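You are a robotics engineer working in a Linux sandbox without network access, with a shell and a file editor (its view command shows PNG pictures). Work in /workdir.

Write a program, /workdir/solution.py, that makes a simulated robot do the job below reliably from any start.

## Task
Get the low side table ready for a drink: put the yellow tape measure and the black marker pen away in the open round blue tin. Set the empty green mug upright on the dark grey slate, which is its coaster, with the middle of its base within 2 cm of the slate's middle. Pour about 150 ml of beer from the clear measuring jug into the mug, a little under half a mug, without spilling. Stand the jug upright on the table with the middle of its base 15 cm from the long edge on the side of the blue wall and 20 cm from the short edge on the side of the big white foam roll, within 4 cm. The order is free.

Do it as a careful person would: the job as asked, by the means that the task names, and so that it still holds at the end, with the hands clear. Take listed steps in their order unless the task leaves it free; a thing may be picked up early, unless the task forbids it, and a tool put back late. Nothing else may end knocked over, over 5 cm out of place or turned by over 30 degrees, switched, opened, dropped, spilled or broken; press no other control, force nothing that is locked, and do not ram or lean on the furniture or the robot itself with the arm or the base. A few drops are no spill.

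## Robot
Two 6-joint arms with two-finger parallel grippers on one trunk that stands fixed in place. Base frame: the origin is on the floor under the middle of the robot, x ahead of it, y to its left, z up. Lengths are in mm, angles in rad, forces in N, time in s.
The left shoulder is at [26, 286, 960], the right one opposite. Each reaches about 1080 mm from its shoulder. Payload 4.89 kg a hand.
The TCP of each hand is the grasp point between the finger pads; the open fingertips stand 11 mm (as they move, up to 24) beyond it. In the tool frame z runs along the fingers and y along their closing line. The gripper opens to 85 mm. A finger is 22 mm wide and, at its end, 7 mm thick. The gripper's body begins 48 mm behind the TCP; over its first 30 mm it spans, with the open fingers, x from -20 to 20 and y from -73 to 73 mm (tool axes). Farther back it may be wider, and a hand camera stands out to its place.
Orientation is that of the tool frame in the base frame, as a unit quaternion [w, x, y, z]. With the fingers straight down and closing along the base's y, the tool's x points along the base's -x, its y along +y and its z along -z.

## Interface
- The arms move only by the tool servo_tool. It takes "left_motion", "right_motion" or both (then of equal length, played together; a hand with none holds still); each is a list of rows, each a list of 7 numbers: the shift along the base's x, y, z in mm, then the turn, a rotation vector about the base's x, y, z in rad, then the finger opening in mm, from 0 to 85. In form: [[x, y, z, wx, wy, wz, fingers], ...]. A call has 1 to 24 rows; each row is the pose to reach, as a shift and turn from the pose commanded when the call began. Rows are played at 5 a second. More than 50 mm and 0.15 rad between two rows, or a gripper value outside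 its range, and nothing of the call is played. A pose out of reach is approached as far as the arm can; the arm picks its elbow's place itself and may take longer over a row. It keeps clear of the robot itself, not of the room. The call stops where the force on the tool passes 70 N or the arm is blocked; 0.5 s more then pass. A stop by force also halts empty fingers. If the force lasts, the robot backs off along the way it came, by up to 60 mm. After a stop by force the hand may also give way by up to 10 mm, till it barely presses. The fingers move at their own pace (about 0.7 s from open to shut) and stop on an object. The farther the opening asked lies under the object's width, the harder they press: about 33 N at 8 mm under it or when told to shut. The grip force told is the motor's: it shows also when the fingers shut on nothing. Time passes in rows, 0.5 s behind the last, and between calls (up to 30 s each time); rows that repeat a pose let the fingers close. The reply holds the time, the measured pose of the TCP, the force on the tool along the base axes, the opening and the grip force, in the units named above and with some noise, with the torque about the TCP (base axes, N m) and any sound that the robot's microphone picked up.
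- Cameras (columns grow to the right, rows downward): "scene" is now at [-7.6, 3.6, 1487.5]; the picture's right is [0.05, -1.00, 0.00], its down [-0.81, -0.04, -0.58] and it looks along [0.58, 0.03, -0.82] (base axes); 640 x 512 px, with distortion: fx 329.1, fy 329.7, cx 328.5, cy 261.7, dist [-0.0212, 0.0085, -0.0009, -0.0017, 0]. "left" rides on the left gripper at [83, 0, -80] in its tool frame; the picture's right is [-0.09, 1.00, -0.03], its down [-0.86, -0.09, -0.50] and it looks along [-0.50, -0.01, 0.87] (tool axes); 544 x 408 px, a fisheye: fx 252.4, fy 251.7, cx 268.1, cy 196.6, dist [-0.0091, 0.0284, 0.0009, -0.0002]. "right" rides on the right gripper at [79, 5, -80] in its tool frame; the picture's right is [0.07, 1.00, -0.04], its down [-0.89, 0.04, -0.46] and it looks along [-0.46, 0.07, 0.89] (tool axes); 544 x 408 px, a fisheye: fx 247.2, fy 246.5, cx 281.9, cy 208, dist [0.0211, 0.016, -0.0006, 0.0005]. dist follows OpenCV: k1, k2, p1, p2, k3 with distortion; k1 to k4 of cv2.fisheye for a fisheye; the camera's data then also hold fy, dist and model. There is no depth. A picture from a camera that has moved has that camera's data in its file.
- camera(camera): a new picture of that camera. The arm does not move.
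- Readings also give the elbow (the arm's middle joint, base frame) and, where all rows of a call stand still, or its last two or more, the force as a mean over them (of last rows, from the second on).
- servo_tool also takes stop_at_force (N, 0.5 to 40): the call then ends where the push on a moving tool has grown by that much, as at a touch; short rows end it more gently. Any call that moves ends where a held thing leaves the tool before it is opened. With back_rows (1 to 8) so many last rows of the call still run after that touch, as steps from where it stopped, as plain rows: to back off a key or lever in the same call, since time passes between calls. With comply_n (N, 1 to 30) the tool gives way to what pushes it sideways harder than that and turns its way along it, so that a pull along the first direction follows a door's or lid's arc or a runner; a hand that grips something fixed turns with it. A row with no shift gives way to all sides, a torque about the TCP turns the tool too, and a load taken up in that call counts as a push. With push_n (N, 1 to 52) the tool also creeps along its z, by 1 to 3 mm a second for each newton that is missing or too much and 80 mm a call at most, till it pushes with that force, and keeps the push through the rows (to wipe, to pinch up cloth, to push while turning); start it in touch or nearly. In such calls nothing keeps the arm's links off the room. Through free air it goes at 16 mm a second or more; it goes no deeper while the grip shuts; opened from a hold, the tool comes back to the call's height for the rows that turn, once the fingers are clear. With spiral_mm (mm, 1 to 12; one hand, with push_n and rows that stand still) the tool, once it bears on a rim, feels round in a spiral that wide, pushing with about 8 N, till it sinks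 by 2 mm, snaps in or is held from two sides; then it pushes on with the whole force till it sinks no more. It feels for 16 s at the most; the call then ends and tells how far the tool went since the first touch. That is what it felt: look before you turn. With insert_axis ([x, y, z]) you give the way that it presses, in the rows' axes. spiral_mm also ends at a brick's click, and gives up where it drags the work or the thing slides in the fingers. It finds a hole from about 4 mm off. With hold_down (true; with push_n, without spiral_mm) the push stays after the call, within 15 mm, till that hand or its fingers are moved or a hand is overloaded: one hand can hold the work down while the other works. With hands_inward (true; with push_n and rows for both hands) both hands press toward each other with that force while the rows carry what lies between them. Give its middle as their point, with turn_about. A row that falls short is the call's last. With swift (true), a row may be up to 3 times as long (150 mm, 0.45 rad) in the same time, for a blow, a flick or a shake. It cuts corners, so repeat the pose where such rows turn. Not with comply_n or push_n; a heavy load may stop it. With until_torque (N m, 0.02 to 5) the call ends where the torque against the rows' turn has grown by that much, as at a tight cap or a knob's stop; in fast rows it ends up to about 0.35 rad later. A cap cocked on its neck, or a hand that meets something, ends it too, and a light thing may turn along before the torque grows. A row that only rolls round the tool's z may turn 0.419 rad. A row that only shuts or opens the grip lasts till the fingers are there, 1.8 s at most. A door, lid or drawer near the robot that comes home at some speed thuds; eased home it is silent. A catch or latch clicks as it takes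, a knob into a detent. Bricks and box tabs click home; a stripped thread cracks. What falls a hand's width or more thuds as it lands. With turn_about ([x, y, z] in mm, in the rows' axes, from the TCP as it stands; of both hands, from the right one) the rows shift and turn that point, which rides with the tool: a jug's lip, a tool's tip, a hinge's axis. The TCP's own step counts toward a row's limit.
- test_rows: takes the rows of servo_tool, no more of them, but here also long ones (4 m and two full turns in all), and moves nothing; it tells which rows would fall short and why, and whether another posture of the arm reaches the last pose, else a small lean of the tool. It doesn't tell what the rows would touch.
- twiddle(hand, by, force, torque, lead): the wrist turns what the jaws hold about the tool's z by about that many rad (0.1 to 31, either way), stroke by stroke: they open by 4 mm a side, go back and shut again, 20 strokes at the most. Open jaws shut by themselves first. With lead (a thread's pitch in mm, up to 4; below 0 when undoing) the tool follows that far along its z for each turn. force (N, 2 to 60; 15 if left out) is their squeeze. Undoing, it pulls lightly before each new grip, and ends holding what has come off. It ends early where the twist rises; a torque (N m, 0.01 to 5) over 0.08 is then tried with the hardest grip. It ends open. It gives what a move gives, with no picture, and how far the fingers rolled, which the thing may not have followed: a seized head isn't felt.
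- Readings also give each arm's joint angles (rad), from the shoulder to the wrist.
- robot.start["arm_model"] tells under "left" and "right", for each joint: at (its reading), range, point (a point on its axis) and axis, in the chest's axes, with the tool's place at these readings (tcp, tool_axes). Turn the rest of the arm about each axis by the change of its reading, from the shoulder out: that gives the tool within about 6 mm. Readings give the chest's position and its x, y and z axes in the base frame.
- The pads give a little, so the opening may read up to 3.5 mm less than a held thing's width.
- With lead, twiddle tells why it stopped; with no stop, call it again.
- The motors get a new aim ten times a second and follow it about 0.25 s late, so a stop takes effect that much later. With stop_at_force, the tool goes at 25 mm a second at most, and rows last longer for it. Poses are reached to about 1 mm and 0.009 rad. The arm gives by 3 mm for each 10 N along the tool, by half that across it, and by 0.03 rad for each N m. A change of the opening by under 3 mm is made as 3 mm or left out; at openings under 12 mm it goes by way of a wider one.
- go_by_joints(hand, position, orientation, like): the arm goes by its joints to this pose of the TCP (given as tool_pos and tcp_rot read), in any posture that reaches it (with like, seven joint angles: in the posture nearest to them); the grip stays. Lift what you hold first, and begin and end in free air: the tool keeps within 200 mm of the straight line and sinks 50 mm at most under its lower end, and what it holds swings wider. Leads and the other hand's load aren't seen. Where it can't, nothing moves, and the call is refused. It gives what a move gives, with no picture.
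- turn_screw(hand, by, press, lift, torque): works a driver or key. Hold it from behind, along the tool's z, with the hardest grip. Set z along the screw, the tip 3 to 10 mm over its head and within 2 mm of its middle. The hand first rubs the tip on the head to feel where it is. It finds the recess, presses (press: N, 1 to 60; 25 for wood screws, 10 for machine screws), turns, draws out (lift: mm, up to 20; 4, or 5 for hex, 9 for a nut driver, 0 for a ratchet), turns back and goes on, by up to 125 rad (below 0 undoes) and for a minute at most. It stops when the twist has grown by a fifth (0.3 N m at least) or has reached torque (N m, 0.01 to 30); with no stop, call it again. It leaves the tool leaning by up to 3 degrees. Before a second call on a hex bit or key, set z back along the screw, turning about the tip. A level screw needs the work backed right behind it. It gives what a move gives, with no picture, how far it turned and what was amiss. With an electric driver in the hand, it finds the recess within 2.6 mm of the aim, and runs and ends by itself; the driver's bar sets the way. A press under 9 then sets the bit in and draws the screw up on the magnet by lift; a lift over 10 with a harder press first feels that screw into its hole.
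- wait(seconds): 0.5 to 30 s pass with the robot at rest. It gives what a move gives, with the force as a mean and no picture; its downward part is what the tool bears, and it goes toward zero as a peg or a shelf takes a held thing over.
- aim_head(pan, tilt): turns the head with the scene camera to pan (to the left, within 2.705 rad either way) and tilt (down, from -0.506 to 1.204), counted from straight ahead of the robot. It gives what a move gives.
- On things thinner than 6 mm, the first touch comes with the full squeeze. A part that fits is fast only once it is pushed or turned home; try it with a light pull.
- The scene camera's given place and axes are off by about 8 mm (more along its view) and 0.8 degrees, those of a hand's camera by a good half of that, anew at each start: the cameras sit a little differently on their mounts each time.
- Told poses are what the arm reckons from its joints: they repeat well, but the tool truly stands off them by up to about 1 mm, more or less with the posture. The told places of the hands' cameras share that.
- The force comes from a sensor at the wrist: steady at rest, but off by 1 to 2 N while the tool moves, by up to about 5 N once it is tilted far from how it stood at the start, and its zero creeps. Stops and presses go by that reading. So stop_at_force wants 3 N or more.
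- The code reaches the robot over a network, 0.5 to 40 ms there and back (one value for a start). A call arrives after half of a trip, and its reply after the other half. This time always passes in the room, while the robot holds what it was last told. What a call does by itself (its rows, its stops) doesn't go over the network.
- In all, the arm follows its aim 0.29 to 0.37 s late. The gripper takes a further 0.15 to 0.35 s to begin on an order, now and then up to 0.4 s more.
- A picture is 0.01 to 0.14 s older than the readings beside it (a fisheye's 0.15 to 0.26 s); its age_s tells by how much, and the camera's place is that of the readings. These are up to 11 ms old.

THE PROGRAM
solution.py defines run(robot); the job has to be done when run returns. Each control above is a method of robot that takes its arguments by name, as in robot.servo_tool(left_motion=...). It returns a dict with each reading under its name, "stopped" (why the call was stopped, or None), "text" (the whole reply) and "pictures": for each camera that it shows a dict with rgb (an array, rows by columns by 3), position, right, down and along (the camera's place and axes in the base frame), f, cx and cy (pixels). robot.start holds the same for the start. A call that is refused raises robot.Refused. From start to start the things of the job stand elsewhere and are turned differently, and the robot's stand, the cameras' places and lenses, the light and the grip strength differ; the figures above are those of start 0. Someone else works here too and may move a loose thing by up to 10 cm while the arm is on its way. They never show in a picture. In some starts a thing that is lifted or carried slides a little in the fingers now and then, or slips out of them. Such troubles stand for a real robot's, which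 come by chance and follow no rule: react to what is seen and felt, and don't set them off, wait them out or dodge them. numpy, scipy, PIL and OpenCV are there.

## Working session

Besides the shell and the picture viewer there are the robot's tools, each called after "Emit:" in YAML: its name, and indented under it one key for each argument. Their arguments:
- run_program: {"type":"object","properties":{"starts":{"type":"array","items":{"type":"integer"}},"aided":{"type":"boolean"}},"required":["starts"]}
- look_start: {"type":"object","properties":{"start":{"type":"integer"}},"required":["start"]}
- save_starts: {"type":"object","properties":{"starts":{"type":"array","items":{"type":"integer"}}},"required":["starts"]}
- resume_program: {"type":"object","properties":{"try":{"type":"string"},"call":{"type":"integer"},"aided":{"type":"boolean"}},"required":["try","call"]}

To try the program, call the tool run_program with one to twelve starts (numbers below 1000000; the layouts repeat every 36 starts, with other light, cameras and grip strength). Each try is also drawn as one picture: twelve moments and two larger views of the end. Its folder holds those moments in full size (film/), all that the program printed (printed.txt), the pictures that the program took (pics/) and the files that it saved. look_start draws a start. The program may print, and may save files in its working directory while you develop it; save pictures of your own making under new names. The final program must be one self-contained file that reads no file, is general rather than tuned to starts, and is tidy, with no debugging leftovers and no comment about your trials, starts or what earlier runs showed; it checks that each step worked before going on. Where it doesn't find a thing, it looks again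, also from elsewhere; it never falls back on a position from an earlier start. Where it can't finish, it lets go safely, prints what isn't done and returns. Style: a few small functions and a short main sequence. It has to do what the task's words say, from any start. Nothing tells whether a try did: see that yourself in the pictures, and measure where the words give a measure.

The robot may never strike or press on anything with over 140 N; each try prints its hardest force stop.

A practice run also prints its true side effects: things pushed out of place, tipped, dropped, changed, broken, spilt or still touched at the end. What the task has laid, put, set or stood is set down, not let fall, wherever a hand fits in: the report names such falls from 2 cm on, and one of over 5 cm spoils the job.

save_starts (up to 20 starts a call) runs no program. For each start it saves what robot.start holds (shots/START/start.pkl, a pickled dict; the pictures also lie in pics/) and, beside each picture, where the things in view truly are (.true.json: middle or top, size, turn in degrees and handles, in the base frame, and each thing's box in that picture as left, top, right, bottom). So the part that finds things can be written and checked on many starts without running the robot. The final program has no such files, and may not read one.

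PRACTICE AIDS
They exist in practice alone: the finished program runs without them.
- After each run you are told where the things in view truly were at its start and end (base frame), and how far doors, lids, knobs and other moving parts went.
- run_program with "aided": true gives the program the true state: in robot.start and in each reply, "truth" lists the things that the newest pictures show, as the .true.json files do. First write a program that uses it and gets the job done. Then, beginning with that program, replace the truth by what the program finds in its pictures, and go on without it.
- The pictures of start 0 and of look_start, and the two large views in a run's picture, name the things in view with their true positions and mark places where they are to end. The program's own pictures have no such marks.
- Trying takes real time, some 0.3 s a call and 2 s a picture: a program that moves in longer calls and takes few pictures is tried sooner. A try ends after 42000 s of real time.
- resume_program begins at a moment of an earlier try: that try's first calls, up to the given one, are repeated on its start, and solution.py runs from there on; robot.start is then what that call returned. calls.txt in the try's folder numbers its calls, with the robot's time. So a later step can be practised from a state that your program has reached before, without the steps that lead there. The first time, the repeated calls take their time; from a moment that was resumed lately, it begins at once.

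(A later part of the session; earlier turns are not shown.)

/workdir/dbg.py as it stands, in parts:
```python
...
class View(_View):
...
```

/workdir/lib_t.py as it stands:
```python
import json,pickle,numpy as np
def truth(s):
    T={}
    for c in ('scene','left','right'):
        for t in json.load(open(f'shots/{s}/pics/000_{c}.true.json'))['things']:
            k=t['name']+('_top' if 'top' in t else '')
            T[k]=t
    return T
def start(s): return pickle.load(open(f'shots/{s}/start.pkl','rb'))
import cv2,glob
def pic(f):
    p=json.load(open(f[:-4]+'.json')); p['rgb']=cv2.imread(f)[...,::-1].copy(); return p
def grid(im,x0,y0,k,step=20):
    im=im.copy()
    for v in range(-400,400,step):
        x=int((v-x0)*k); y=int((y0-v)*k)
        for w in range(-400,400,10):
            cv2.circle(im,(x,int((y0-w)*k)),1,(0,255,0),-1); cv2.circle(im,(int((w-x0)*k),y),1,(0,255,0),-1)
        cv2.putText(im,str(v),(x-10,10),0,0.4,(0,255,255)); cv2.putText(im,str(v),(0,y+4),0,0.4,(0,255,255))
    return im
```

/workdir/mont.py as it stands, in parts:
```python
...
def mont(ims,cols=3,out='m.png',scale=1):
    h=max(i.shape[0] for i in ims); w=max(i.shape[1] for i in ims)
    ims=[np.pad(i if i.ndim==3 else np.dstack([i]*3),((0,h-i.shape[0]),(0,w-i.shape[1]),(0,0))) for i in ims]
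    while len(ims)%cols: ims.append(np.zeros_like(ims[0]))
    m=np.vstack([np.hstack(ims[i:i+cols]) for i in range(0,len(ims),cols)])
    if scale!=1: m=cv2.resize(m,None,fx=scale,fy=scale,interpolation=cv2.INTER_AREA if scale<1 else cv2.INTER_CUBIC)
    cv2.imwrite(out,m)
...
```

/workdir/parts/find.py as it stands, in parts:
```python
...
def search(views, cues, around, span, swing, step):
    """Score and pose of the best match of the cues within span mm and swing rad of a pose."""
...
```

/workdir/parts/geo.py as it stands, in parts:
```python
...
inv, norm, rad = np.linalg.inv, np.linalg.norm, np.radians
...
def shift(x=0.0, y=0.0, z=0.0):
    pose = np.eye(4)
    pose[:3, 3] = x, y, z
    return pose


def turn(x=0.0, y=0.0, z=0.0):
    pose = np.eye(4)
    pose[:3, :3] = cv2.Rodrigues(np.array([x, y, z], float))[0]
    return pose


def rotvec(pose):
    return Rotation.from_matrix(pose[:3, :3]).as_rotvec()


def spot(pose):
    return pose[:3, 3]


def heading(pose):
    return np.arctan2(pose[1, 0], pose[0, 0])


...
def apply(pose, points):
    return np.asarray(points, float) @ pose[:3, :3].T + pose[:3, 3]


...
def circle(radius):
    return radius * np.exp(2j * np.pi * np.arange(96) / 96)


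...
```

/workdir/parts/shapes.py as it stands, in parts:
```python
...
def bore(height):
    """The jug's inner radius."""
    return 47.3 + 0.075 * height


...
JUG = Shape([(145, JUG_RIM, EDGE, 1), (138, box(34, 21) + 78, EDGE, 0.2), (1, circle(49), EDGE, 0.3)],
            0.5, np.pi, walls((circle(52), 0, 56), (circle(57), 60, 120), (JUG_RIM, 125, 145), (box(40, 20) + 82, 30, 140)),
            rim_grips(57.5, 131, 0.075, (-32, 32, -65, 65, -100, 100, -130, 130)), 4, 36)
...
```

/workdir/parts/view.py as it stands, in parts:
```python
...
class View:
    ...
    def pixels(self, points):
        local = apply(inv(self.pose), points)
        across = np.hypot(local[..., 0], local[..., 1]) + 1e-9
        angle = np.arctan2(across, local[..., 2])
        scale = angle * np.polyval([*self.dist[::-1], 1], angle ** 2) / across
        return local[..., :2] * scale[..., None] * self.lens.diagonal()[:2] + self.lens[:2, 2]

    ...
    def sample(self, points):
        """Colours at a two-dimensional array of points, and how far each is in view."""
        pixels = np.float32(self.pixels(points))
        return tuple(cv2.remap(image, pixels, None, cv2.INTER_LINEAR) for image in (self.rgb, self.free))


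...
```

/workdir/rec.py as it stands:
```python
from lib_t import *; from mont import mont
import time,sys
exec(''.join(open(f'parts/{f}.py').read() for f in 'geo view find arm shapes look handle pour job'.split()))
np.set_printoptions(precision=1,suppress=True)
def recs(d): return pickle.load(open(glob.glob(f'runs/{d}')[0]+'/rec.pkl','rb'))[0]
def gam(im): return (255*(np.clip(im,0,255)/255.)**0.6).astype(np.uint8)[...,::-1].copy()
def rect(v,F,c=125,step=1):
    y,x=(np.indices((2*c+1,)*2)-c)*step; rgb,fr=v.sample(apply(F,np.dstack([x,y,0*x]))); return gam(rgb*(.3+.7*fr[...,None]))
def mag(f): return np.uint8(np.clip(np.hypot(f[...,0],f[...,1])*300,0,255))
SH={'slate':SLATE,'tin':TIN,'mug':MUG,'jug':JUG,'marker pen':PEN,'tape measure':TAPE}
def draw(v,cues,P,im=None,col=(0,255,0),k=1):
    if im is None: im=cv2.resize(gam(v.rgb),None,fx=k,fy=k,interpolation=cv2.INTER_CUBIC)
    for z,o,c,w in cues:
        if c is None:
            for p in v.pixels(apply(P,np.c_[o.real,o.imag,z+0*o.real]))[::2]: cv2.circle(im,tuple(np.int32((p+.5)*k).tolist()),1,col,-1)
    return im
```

View /workdir/m.png

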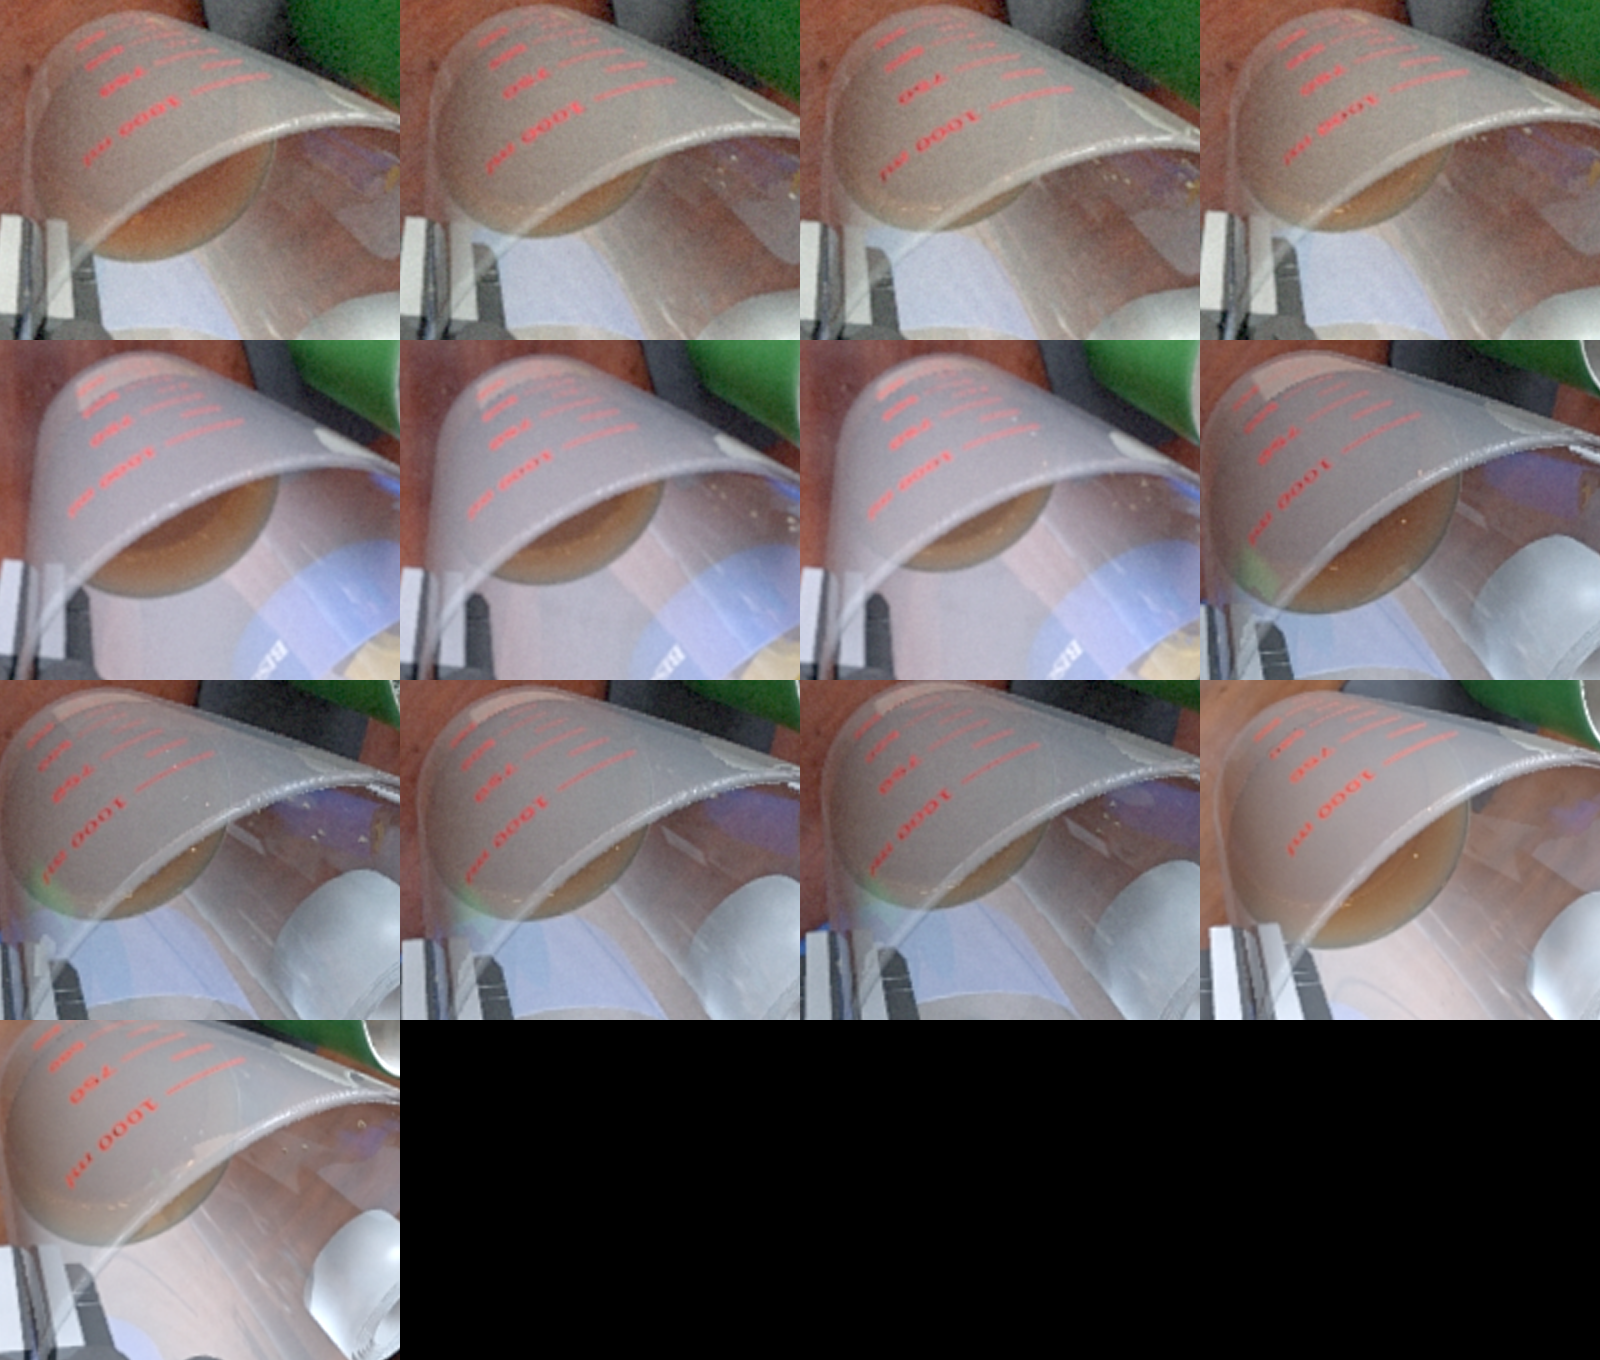

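```bash
cd /workdir && cat > t.py <<'P'
from rec import *
ims=[]
def beer(view, jug):
    heights = np.arange(8, 120, 0.25)
    camera = spot(inv(jug) @ view.pose)
    wall = np.outer(bore(heights), -np.exp(1j * (np.arctan2(camera[1], camera[0]) + np.linspace(-1, 1, 60))))
    points = apply(jug, np.dstack([wall.real, wall.imag, heights[:, None] + 0 * wall.real]))
    rgb, free = view.sample(points)
    rise = np.gradient(cv2.GaussianBlur(np.log(rgb[..., 2] + 4), (0, 0), 2), heights, axis=0)
    edge = (np.tanh(10 * rise) * free).mean(1)
    level = heights[edge.argmax()]; o=edge[np.abs(heights-level)>9].max()
    return '%3.0f(%.2f/%.2f)'%(np.pi * bore(level / 2) ** 2 * (level - 3) / 1000,edge.max(),o)
for d in sorted(glob.glob('runs/01[345]*')):
    print(d)
    for r in recs(d[5:]):
        if r[1]!='jug' or r[4]==370 or r[0]=='study': continue
        out=[]
        for a in r[2]:
            v=View(*a); P=r[6] if r[0]=='locate' else r[3]
            sc,Q=search([v],JUG.cues[:1],P,5,0,.5); out.append(beer(v,P)+' '+beer(v,Q)+' %.2f |'%sc)
            if '015' in d and a is r[2][0]:
                raw=np.asarray(a[0]['rgb'],float); x,y=np.int32(v.pixels(apply(P,[0,0,90]))); im=cv2.resize(gam(raw*1.3),None,fx=2,fy=2,interpolation=cv2.INTER_CUBIC)
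                ims.append(im[max(0,2*y-130):2*y+130,2*x-130:2*x+130])
        print('  ',r[0],*out)
mont(ims,6)
P
python3 t.py
```

```text
runs/013_start2
   locate 321(0.65/0.33) 313(0.66/0.33) 0.73 | 317(0.53/0.36) 293(0.52/0.35) 0.77 | 355(0.47/0.28) 315(0.41/0.29) 0.68 |
   confirm 347(0.88/0.32) 331(0.90/0.33) 0.66 |
   locate 321(0.75/0.44) 327(0.79/0.45) 0.74 | 335(0.66/0.28) 331(0.67/0.28) 0.73 | 353(0.58/0.27) 363(0.59/0.27) 0.61 |
runs/014_start12
   locate  94(0.35/0.29) 146(0.31/0.28) 0.60 | 255(0.36/0.30) 325(0.39/0.31) 0.75 | 339(0.60/0.37) 341(0.58/0.37) 0.74 |
   confirm 375(0.35/0.32) 255(0.31/0.26) 0.65 |
   locate 321(0.51/0.35) 297(0.51/0.34) 0.78 | 281(0.53/0.37) 277(0.52/0.36) 0.76 | 337(0.54/0.34) 313(0.54/0.34) 0.76 |
runs/014_start18
   locate 335(0.71/0.36) 347(0.71/0.35) 0.65 | 337(0.69/0.27) 357(0.69/0.27) 0.66 | 341(0.63/0.29) 315(0.63/0.29) 0.54 |
   confirm 551(0.39/0.24) 579(0.40/0.29) 0.63 |
   locate 337(0.57/0.28) 347(0.57/0.27) 0.77 | 303(0.48/0.29) 337(0.49/0.29) 0.77 | 331(0.39/0.22) 337(0.35/0.26) 0.69 |
   confirm  75(0.27/0.24)  99(0.26/0.25) 0.70 |
   locate 329(0.57/0.29) 343(0.56/0.28) 0.77 | 303(0.49/0.30) 337(0.49/0.31) 0.76 | 331(0.38/0.22) 327(0.33/0.26) 0.70 |
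   confirm  85(0.32/0.24) 108(0.30/0.24) 0.69 |
   locate 335(0.58/0.27) 343(0.57/0.27) 0.78 | 333(0.48/0.31) 343(0.48/0.31) 0.78 | 343(0.37/0.22) 333(0.35/0.26) 0.68 |
   confirm  74(0.27/0.25) 107(0.25/0.25) 0.71 |
   locate 333(0.57/0.29) 347(0.57/0.29) 0.78 | 331(0.49/0.31) 337(0.49/0.30) 0.77 | 347(0.38/0.22) 325(0.35/0.25) 0.69 |
   confirm  79(0.30/0.24) 112(0.31/0.24) 0.71 |
   locate 325(0.58/0.27) 349(0.57/0.27) 0.77 | 313(0.48/0.30) 343(0.49/0.29) 0.77 | 349(0.39/0.23) 323(0.34/0.26) 0.70 |
   confirm  77(0.33/0.25) 112(0.31/0.25) 0.70 |
   locate 327(0.71/0.30) 351(0.71/0.29) 0.70 | 331(0.65/0.27) 353(0.65/0.27) 0.74 | 337(0.59/0.27) 329(0.59/0.27) 0.57 |
runs/014_start22
   locate 299(0.55/0.32) 299(0.55/0.32) 0.78 | 291(0.40/0.33) 291(0.40/0.33) 0.75 | 382(0.32/0.24) 361(0.30/0.24) 0.63 |
   confirm 309(0.52/0.26) 321(0.51/0.28) 0.71 |
   locate 317(0.66/0.32) 323(0.66/0.32) 0.68 | 317(0.56/0.33) 319(0.54/0.34) 0.73 | 345(0.44/0.29) 345(0.44/0.29) 0.54 |
runs/014_start33
   locate 329(0.61/0.28) 315(0.60/0.29) 0.80 | 307(0.49/0.36) 295(0.50/0.36) 0.79 | 365(0.37/0.23) 365(0.37/0.23) 0.73 |
   confirm 337(0.57/0.30) 331(0.56/0.30) 0.71 |
   locate 321(0.60/0.30) 315(0.60/0.30) 0.81 | 291(0.50/0.34) 303(0.50/0.35) 0.78 | 365(0.37/0.24) 359(0.39/0.22) 0.73 |
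   confirm 339(0.55/0.30) 327(0.51/0.29) 0.70 |
   locate 333(0.59/0.31) 317(0.59/0.31) 0.81 | 285(0.52/0.33) 291(0.50/0.33) 0.78 | 349(0.38/0.23) 357(0.38/0.23) 0.73 |
   confirm 343(0.54/0.30) 329(0.51/0.29) 0.71 |
   locate 327(0.60/0.30) 311(0.60/0.30) 0.82 | 301(0.52/0.35) 291(0.51/0.35) 0.78 | 363(0.38/0.22) 357(0.37/0.22) 0.72 |
   confirm 343(0.61/0.28) 331(0.61/0.28) 0.70 |
   locate 329(0.61/0.31) 315(0.61/0.31) 0.80 | 297(0.51/0.35) 291(0.50/0.36) 0.78 | 359(0.37/0.25) 361(0.38/0.24) 0.73 |
   confirm 343(0.62/0.29) 327(0.60/0.29) 0.70 |
   locate 321(0.62/0.30) 313(0.61/0.31) 0.77 | 293(0.49/0.34) 263(0.50/0.34) 0.77 | 363(0.36/0.24) 363(0.36/0.24) 0.70 |
runs/014_start34
   locate 321(0.34/0.25) 311(0.33/0.24) 0.61 | 307(0.55/0.22) 307(0.53/0.24) 0.65 | 317(0.67/0.28) 317(0.68/0.29) 0.69 |
   confirm  97(0.34/0.28)  81(0.34/0.28) 0.54 |
   locate 331(0.59/0.34) 319(0.61/0.39) 0.75 | 307(0.48/0.33) 295(0.47/0.33) 0.77 | 343(0.31/0.23) 345(0.30/0.24) 0.78 |
   confirm 112(0.22/0.18) 120(0.27/0.19) 0.64 |
   locate 351(0.38/0.25) 349(0.36/0.26) 0.60 | 323(0.51/0.28) 325(0.49/0.30) 0.74 | 323(0.70/0.28) 329(0.69/0.29) 0.70 |
runs/014_start8
   locate 341(0.87/0.19) 337(0.87/0.19) 0.58 | 339(0.89/0.32) 331(0.89/0.32) 0.54 | 345(0.80/0.22) 331(0.80/0.22) 0.61 |
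   confirm 347(0.96/0.48) 339(0.95/0.45) 0.62 |
   locate 339(0.88/0.17) 337(0.88/0.18) 0.58 | 341(0.88/0.33) 359(0.88/0.31) 0.55 | 343(0.80/0.19) 331(0.80/0.20) 0.60 |
   confirm 343(0.96/0.42) 355(0.96/0.42) 0.64 |
   locate 339(0.88/0.17) 339(0.88/0.17) 0.57 | 343(0.88/0.31) 339(0.88/0.30) 0.56 | 347(0.82/0.19) 337(0.82/0.19) 0.62 |
   confirm 349(0.96/0.49) 341(0.95/0.48) 0.64 |
   locate 341(0.88/0.14) 339(0.88/0.14) 0.57 | 337(0.90/0.30) 331(0.89/0.30) 0.57 | 345(0.82/0.19) 339(0.82/0.19) 0.61 |
   confirm 345(0.95/0.45) 341(0.94/0.40) 0.65 |
   locate 339(0.88/0.13) 339(0.88/0.13) 0.56 | 339(0.90/0.28) 339(0.90/0.28) 0.56 | 341(0.84/0.20) 331(0.84/0.20) 0.63 |
   confirm 345(0.96/0.50) 357(0.96/0.47) 0.65 |
   locate 321(0.75/0.32) 325(0.75/0.35) 0.73 | 339(0.65/0.29) 325(0.67/0.28) 0.72 | 355(0.59/0.27) 355(0.59/0.27) 0.52 |
runs/015_start3
   locate 321(0.57/0.30) 315(0.56/0.31) 0.78 | 273(0.49/0.34) 273(0.50/0.33) 0.81 | 353(0.41/0.29) 329(0.40/0.30) 0.69 |
   confirm 337(0.89/0.41) 325(0.89/0.41) 0.61 |
   confirm 349(0.66/0.20) 335(0.65/0.23) 0.41 |
   locate 178(0.53/0.29) 166(0.52/0.28) 0.77 | 135(0.47/0.29) 116(0.47/0.29) 0.80 | 189(0.36/0.25) 165(0.35/0.22) 0.68 |
   confirm 193(0.84/0.24) 184(0.84/0.22) 0.64 |
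   confirm 209(0.63/0.10) 193(0.63/0.10) 0.43 |
   locate 178(0.69/0.28) 178(0.71/0.28) 0.68 | 168(0.63/0.23) 163(0.63/0.21) 0.73 | 212(0.45/0.32) 224(0.45/0.33) 0.60 |
runs/015_start33
   locate 323(0.59/0.28) 307(0.59/0.29) 0.82 | 297(0.50/0.34) 279(0.49/0.33) 0.78 | 357(0.39/0.22) 365(0.37/0.25) 0.71 |
   confirm 333(0.50/0.29) 329(0.54/0.29) 0.70 |
   confirm 345(0.28/0.18) 335(0.32/0.19) 0.45 |
   locate 240(0.55/0.31) 249(0.54/0.31) 0.78 | 241(0.43/0.29) 241(0.43/0.29) 0.76 | 293(0.35/0.22) 299(0.35/0.22) 0.64 |
runs/015_start4
   locate 283(0.54/0.31) 283(0.54/0.32) 0.77 | 271(0.44/0.34) 253(0.48/0.34) 0.70 | 353(0.38/0.28) 307(0.37/0.28) 0.55 |
   confirm 339(0.78/0.36) 325(0.85/0.44) 0.65 |
   confirm 339(0.66/0.27) 335(0.66/0.26) 0.44 |
   locate 148(0.50/0.28) 151(0.50/0.29) 0.78 | 129(0.39/0.25) 127(0.40/0.26) 0.79 | 187(0.34/0.23) 166(0.33/0.20) 0.72 |
runs/015_start8
   locate 339(0.88/0.20) 339(0.88/0.19) 0.56 | 337(0.89/0.34) 361(0.88/0.33) 0.53 | 343(0.82/0.20) 333(0.82/0.20) 0.58 |
   confirm 343(0.49/0.25) 333(0.56/0.25) 0.67 |
   confirm 349(0.58/0.23) 339(0.64/0.30) 0.52 |
   locate 315(0.65/0.30) 305(0.65/0.31) 0.81 | 325(0.54/0.35) 289(0.55/0.33) 0.78 | 347(0.41/0.22) 341(0.38/0.25) 0.69 |
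   confirm 345(0.93/0.55) 335(0.93/0.55) 0.68 |
   confirm 347(0.72/0.23) 343(0.73/0.22) 0.45 |
   locate 159(0.58/0.22) 155(0.58/0.24) 0.80 | 163(0.46/0.23) 131(0.48/0.23) 0.76 | 191(0.33/0.23) 176(0.32/0.25) 0.69 |
   confirm 187(0.89/0.38) 178(0.89/0.27) 0.67 |
   confirm 193(0.69/0.02) 205(0.68/0.02) 0.45 |
   locate 161(0.73/0.29) 157(0.73/0.26) 0.73 | 168(0.62/0.20) 157(0.64/0.20) 0.72 | 182(0.53/0.20) 186(0.52/0.21) 0.63 |
```

View /workdir/m.png

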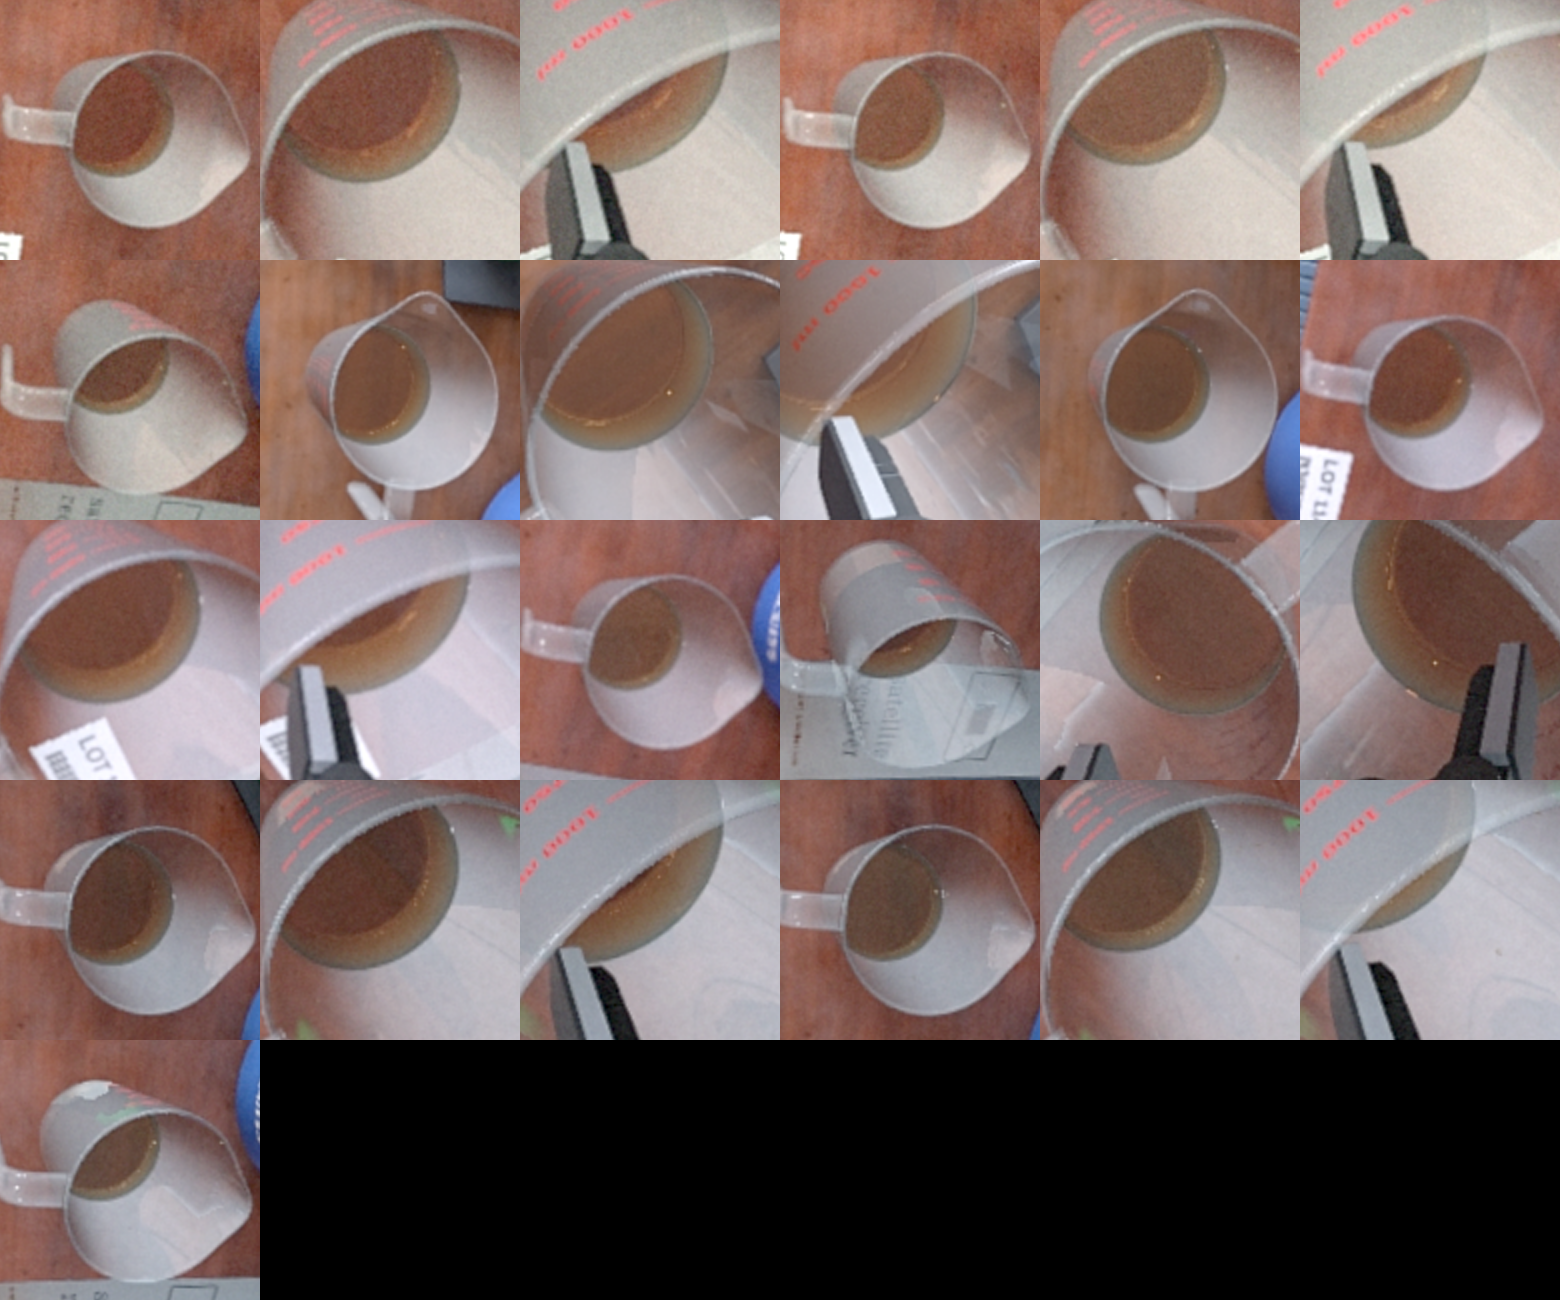

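```bash
cd /workdir && cat > t.py <<'P'
from rec import *
def red(r,g,b): return 6*np.log(r/g)-6*np.maximum(np.log(g/b),0)-1
def wall_of(heights,angles,thick=0):
    wall=np.outer(bore(heights)+thick,np.exp(1j*angles)); return np.dstack([wall.real,wall.imag,heights[:,None]+0*wall.real])
W=wall_of(np.arange(144,0,-1.),rad(np.arange(-160,-20,1.)),2)
ims=[]
for d in sorted(glob.glob('runs/01[345]*')):
    R=recs(d[5:]); k=[i for i,r in enumerate(R) if r[0]=='study']
    for i in ([k[0]-1]+k[:2] if '015' in d else k[:1]):
        r=R[i]; v=View(*r[2][0]); rgb,fr=v.sample(apply(r[3],W))
        ims.append(np.vstack([gam(rgb),np.dstack([np.uint8(255*np.clip(red(*cv2.split(rgb+4)),0,1))]*3)]))
mont(ims,7,scale=1.6)
P
python3 t.py
```

```text
(no output)
```

View /workdir/m.png

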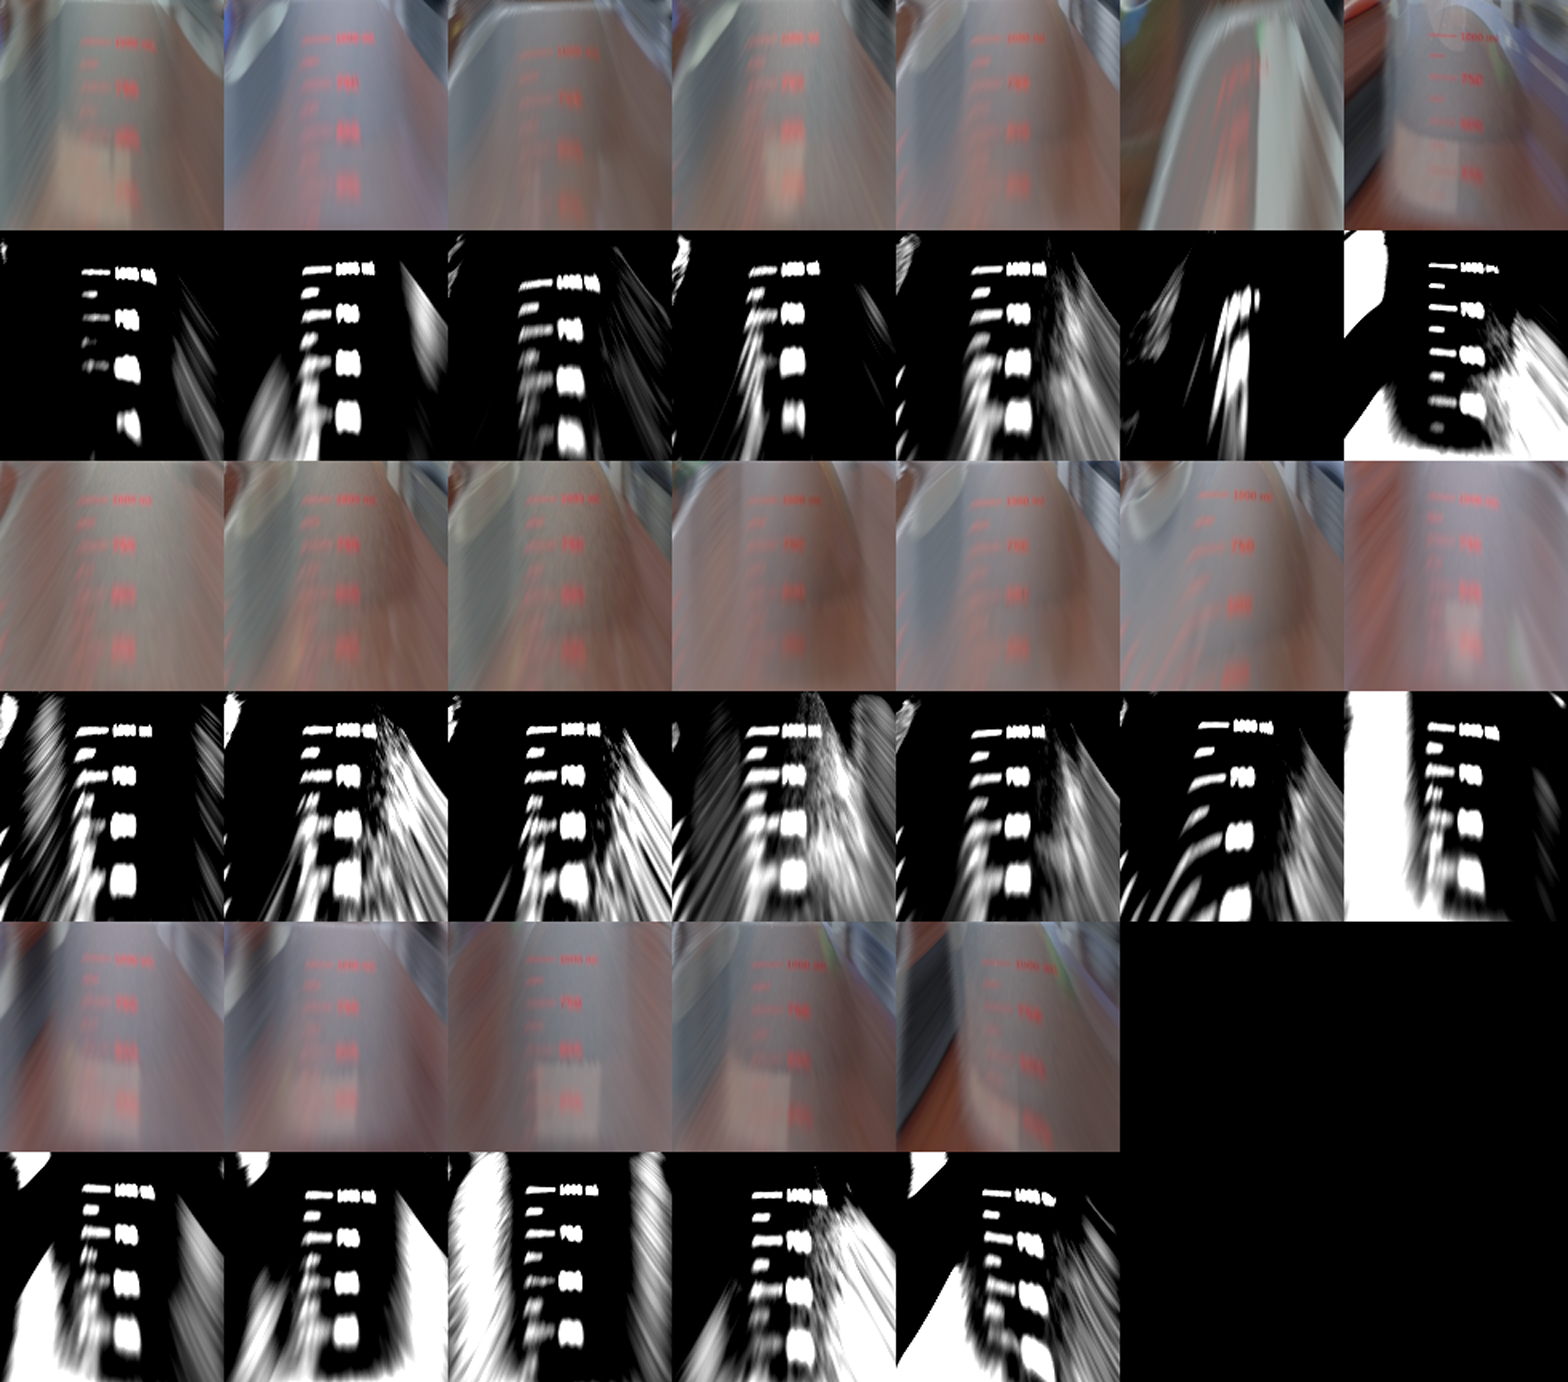

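```bash
cd /workdir && cat > t.py <<'P'
from rec import *
from scipy.ndimage import map_coordinates
def jug_wall(heights,angles,thick=0):
    wall=np.outer(bore(heights)+thick,np.exp(1j*angles)); return np.dstack([wall.real,wall.imag,heights[:,None]+0*wall.real])
def red_print(view, blur):
    r, g, _ = cv2.split(view.rgb + 4)
    marks = cv2.morphologyEx(np.log(r / g), cv2.MORPH_TOPHAT, np.ones((11, 11)))
    return cv2.GaussianBlur(np.clip(6 * marks - 0.7, 0, 1), (0, 0), blur)
def track(before,tool0,grip0,view,tool):
    scale = apply(inv(grip0), jug_wall(np.arange(20,132,2.), rad(np.arange(-118,-56,2.)), 2)).reshape(-1,3)
    def slide(x): return shift(*x[:3]*(4,1.5,4)) @ turn(*rad(x[3:]*(1,3,1.5)))
    def misses(x, old, new):
        return np.r_[map_coordinates(new.T, view.pixels(apply(tool @ slide(x), scale)).T, order=1) - old, 0.1*x]
    x=np.zeros(6)
    for blur in (12,6,3,1.5):
        old=map_coordinates(red_print(before,blur).T, before.pixels(apply(tool0,scale)).T, order=1)
        fit=least_squares(misses,x,args=(old,red_print(view,blur))); x=fit.x
    return slide(x), norm(fit.fun)/norm(old), scale, old
ims=[]
for d in sorted(glob.glob('runs/015*')):
    R=recs(d[5:])
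    for r in R:
        if r[0]=='confirm' and r[1]=='jug': b=r
        if r[0]!='study': continue
        t=time.time()
        v0=View(*b[2][0]); v=View(*r[2][0]); t0=b[2][0][1]; t1=r[2][0][1]; g0=inv(b[3])@t0
        S,res,scale,old=track(v0,t0,g0,v,t1); J=t1@S@inv(g0); D=g0@S@inv(g0)
        print(d,'tool',spot(S),np.degrees(rotvec(S)),'res %.2f'%res,'jug rot',np.degrees(rotvec(D)),'tilt %.1f'%np.degrees(np.arccos(J[2,2])),'vs truth',(apply(J,[14.5,0,72.5])-apply(r[5],[14.5,0,0]))[:2],'%.1f'%np.degrees(heading(inv(r[5])@J)),'at grip',spot(b[3])-spot(b[5]),'%.1fs'%(time.time()-t))
        im=gam(v.rgb*1.3); im=cv2.resize(im,None,fx=2,fy=2)
        for p in v.pixels(apply(t1@S,scale[old>.45])): cv2.circle(im,tuple(np.int32(2*p+1).tolist()),1,(255,0,0),-1)
        ims.append(draw(v,JUG.cues,J,im,k=2)[200:720,480:1080])
mont(ims[-9:],3,scale=.9)
P
python3 t.py
```

```text
runs/015_start3 tool [-0.1  0.2  0.1] [-0.1  0.1  0.1] res 0.13 jug rot [-0.   0.2 -0.1] tilt 0.4 vs truth [-0.9  1. ] -1.1 at grip [ 0.9  0.6 -2. ] 0.2s
runs/015_start3 tool [-0.8  0.1 -0.5] [ 0.3  1.7 -0.1] res 0.18 jug rot [-1.6  0.6  0.3] tilt 1.1 vs truth [-0.9  1.1] -1.7 at grip [ 0.9  0.6 -2. ] 0.3s
runs/015_start3 tool [-1.3 -0.  -0.3] [-0.1  2.8  0.1] res 0.22 jug rot [-2.4  1.6  0.2] tilt 0.3 vs truth [-0.2  1.3] -1.6 at grip [ 0.9  0.6 -2. ] 0.2s
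runs/015_start3 tool [-1.7 -0.4  0. ] [ 0.2 -0.1 -0.1] res 0.16 jug rot [-0.  -0.2  0.1] tilt 0.5 vs truth [0.7 0.9] -1.2 at grip [ 1.1 -0.3 -2. ] 0.2s
runs/015_start33 tool [ 0.1  0.4 -1. ] [ 0.2  0.2 -0.8] res 0.22 jug rot [-0.3 -0.1  0.9] tilt 0.2 vs truth [-0.5  0.2] 0.5 at grip [-0.2  0.4  1. ] 0.2s
runs/015_start33 tool [-1.  -0.1 -2.8] [ 0.3  3.9 -0.9] res 0.25 jug rot [-3.4  1.7  1.2] tilt 2.9 vs truth [ 0.3 -0.5] -1.0 at grip [-0.2  0.4  1. ] 0.3s
runs/015_start4 tool [ 0.5  0.3 -0.5] [ 0.  -0.1 -0.1] res 0.12 jug rot [ 0.1 -0.1  0.1] tilt 0.5 vs truth [-0.2  2.1] -1.2 at grip [1.4 2.6 0.5] 0.2s
runs/015_start4 tool [ 0.8 -0.1  0.7] [0.2 0.2 0.1] res 0.16 jug rot [-0.3 -0.1 -0.1] tilt 1.3 vs truth [0.3 0.7] -1.4 at grip [1.4 2.6 0.5] 0.2s
runs/015_start4 tool [ 1.2 -0.1  0.7] [0.2 0.5 0.2] res 0.15 jug rot [-0.6  0.1 -0.2] tilt 1.4 vs truth [-0.5  1.4] -1.6 at grip [1.4 2.6 0.5] 0.3s
runs/015_start8 tool [ 0.  -1.4 -0.1] [ 0.4 -0.2 -0.2] res 0.13 jug rot [-0.  -0.5  0.2] tilt 0.4 vs truth [ 0.5 -1. ] -1.0 at grip [-0.6  0.3  1.5] 0.3s
runs/015_start8 tool [-0.5 -0.9  0.3] [ 0.4 -0.1 -0.2] res 0.15 jug rot [-0.1 -0.3  0.2] tilt 2.8 vs truth [-0.5 -0.9] -0.8 at grip [-0.6  0.3  1.5] 0.2s
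runs/015_start8 tool [ 0.7 -0.7 -0.1] [ 0.1 -0.1 -0.7] res 0.14 jug rot [ 0.1 -0.2  0.7] tilt 0.5 vs truth [-0.7 -0.6] -1.6 at grip [-0.6  1.1  1.5] 0.3s
runs/015_start8 tool [ 0.9 -1.2  0. ] [ 0.1  0.2 -0.6] res 0.16 jug rot [-0.2  0.   0.6] tilt 0.5 vs truth [-0.2 -1.2] -1.9 at grip [-0.6  1.1  1.5] 0.3s
```

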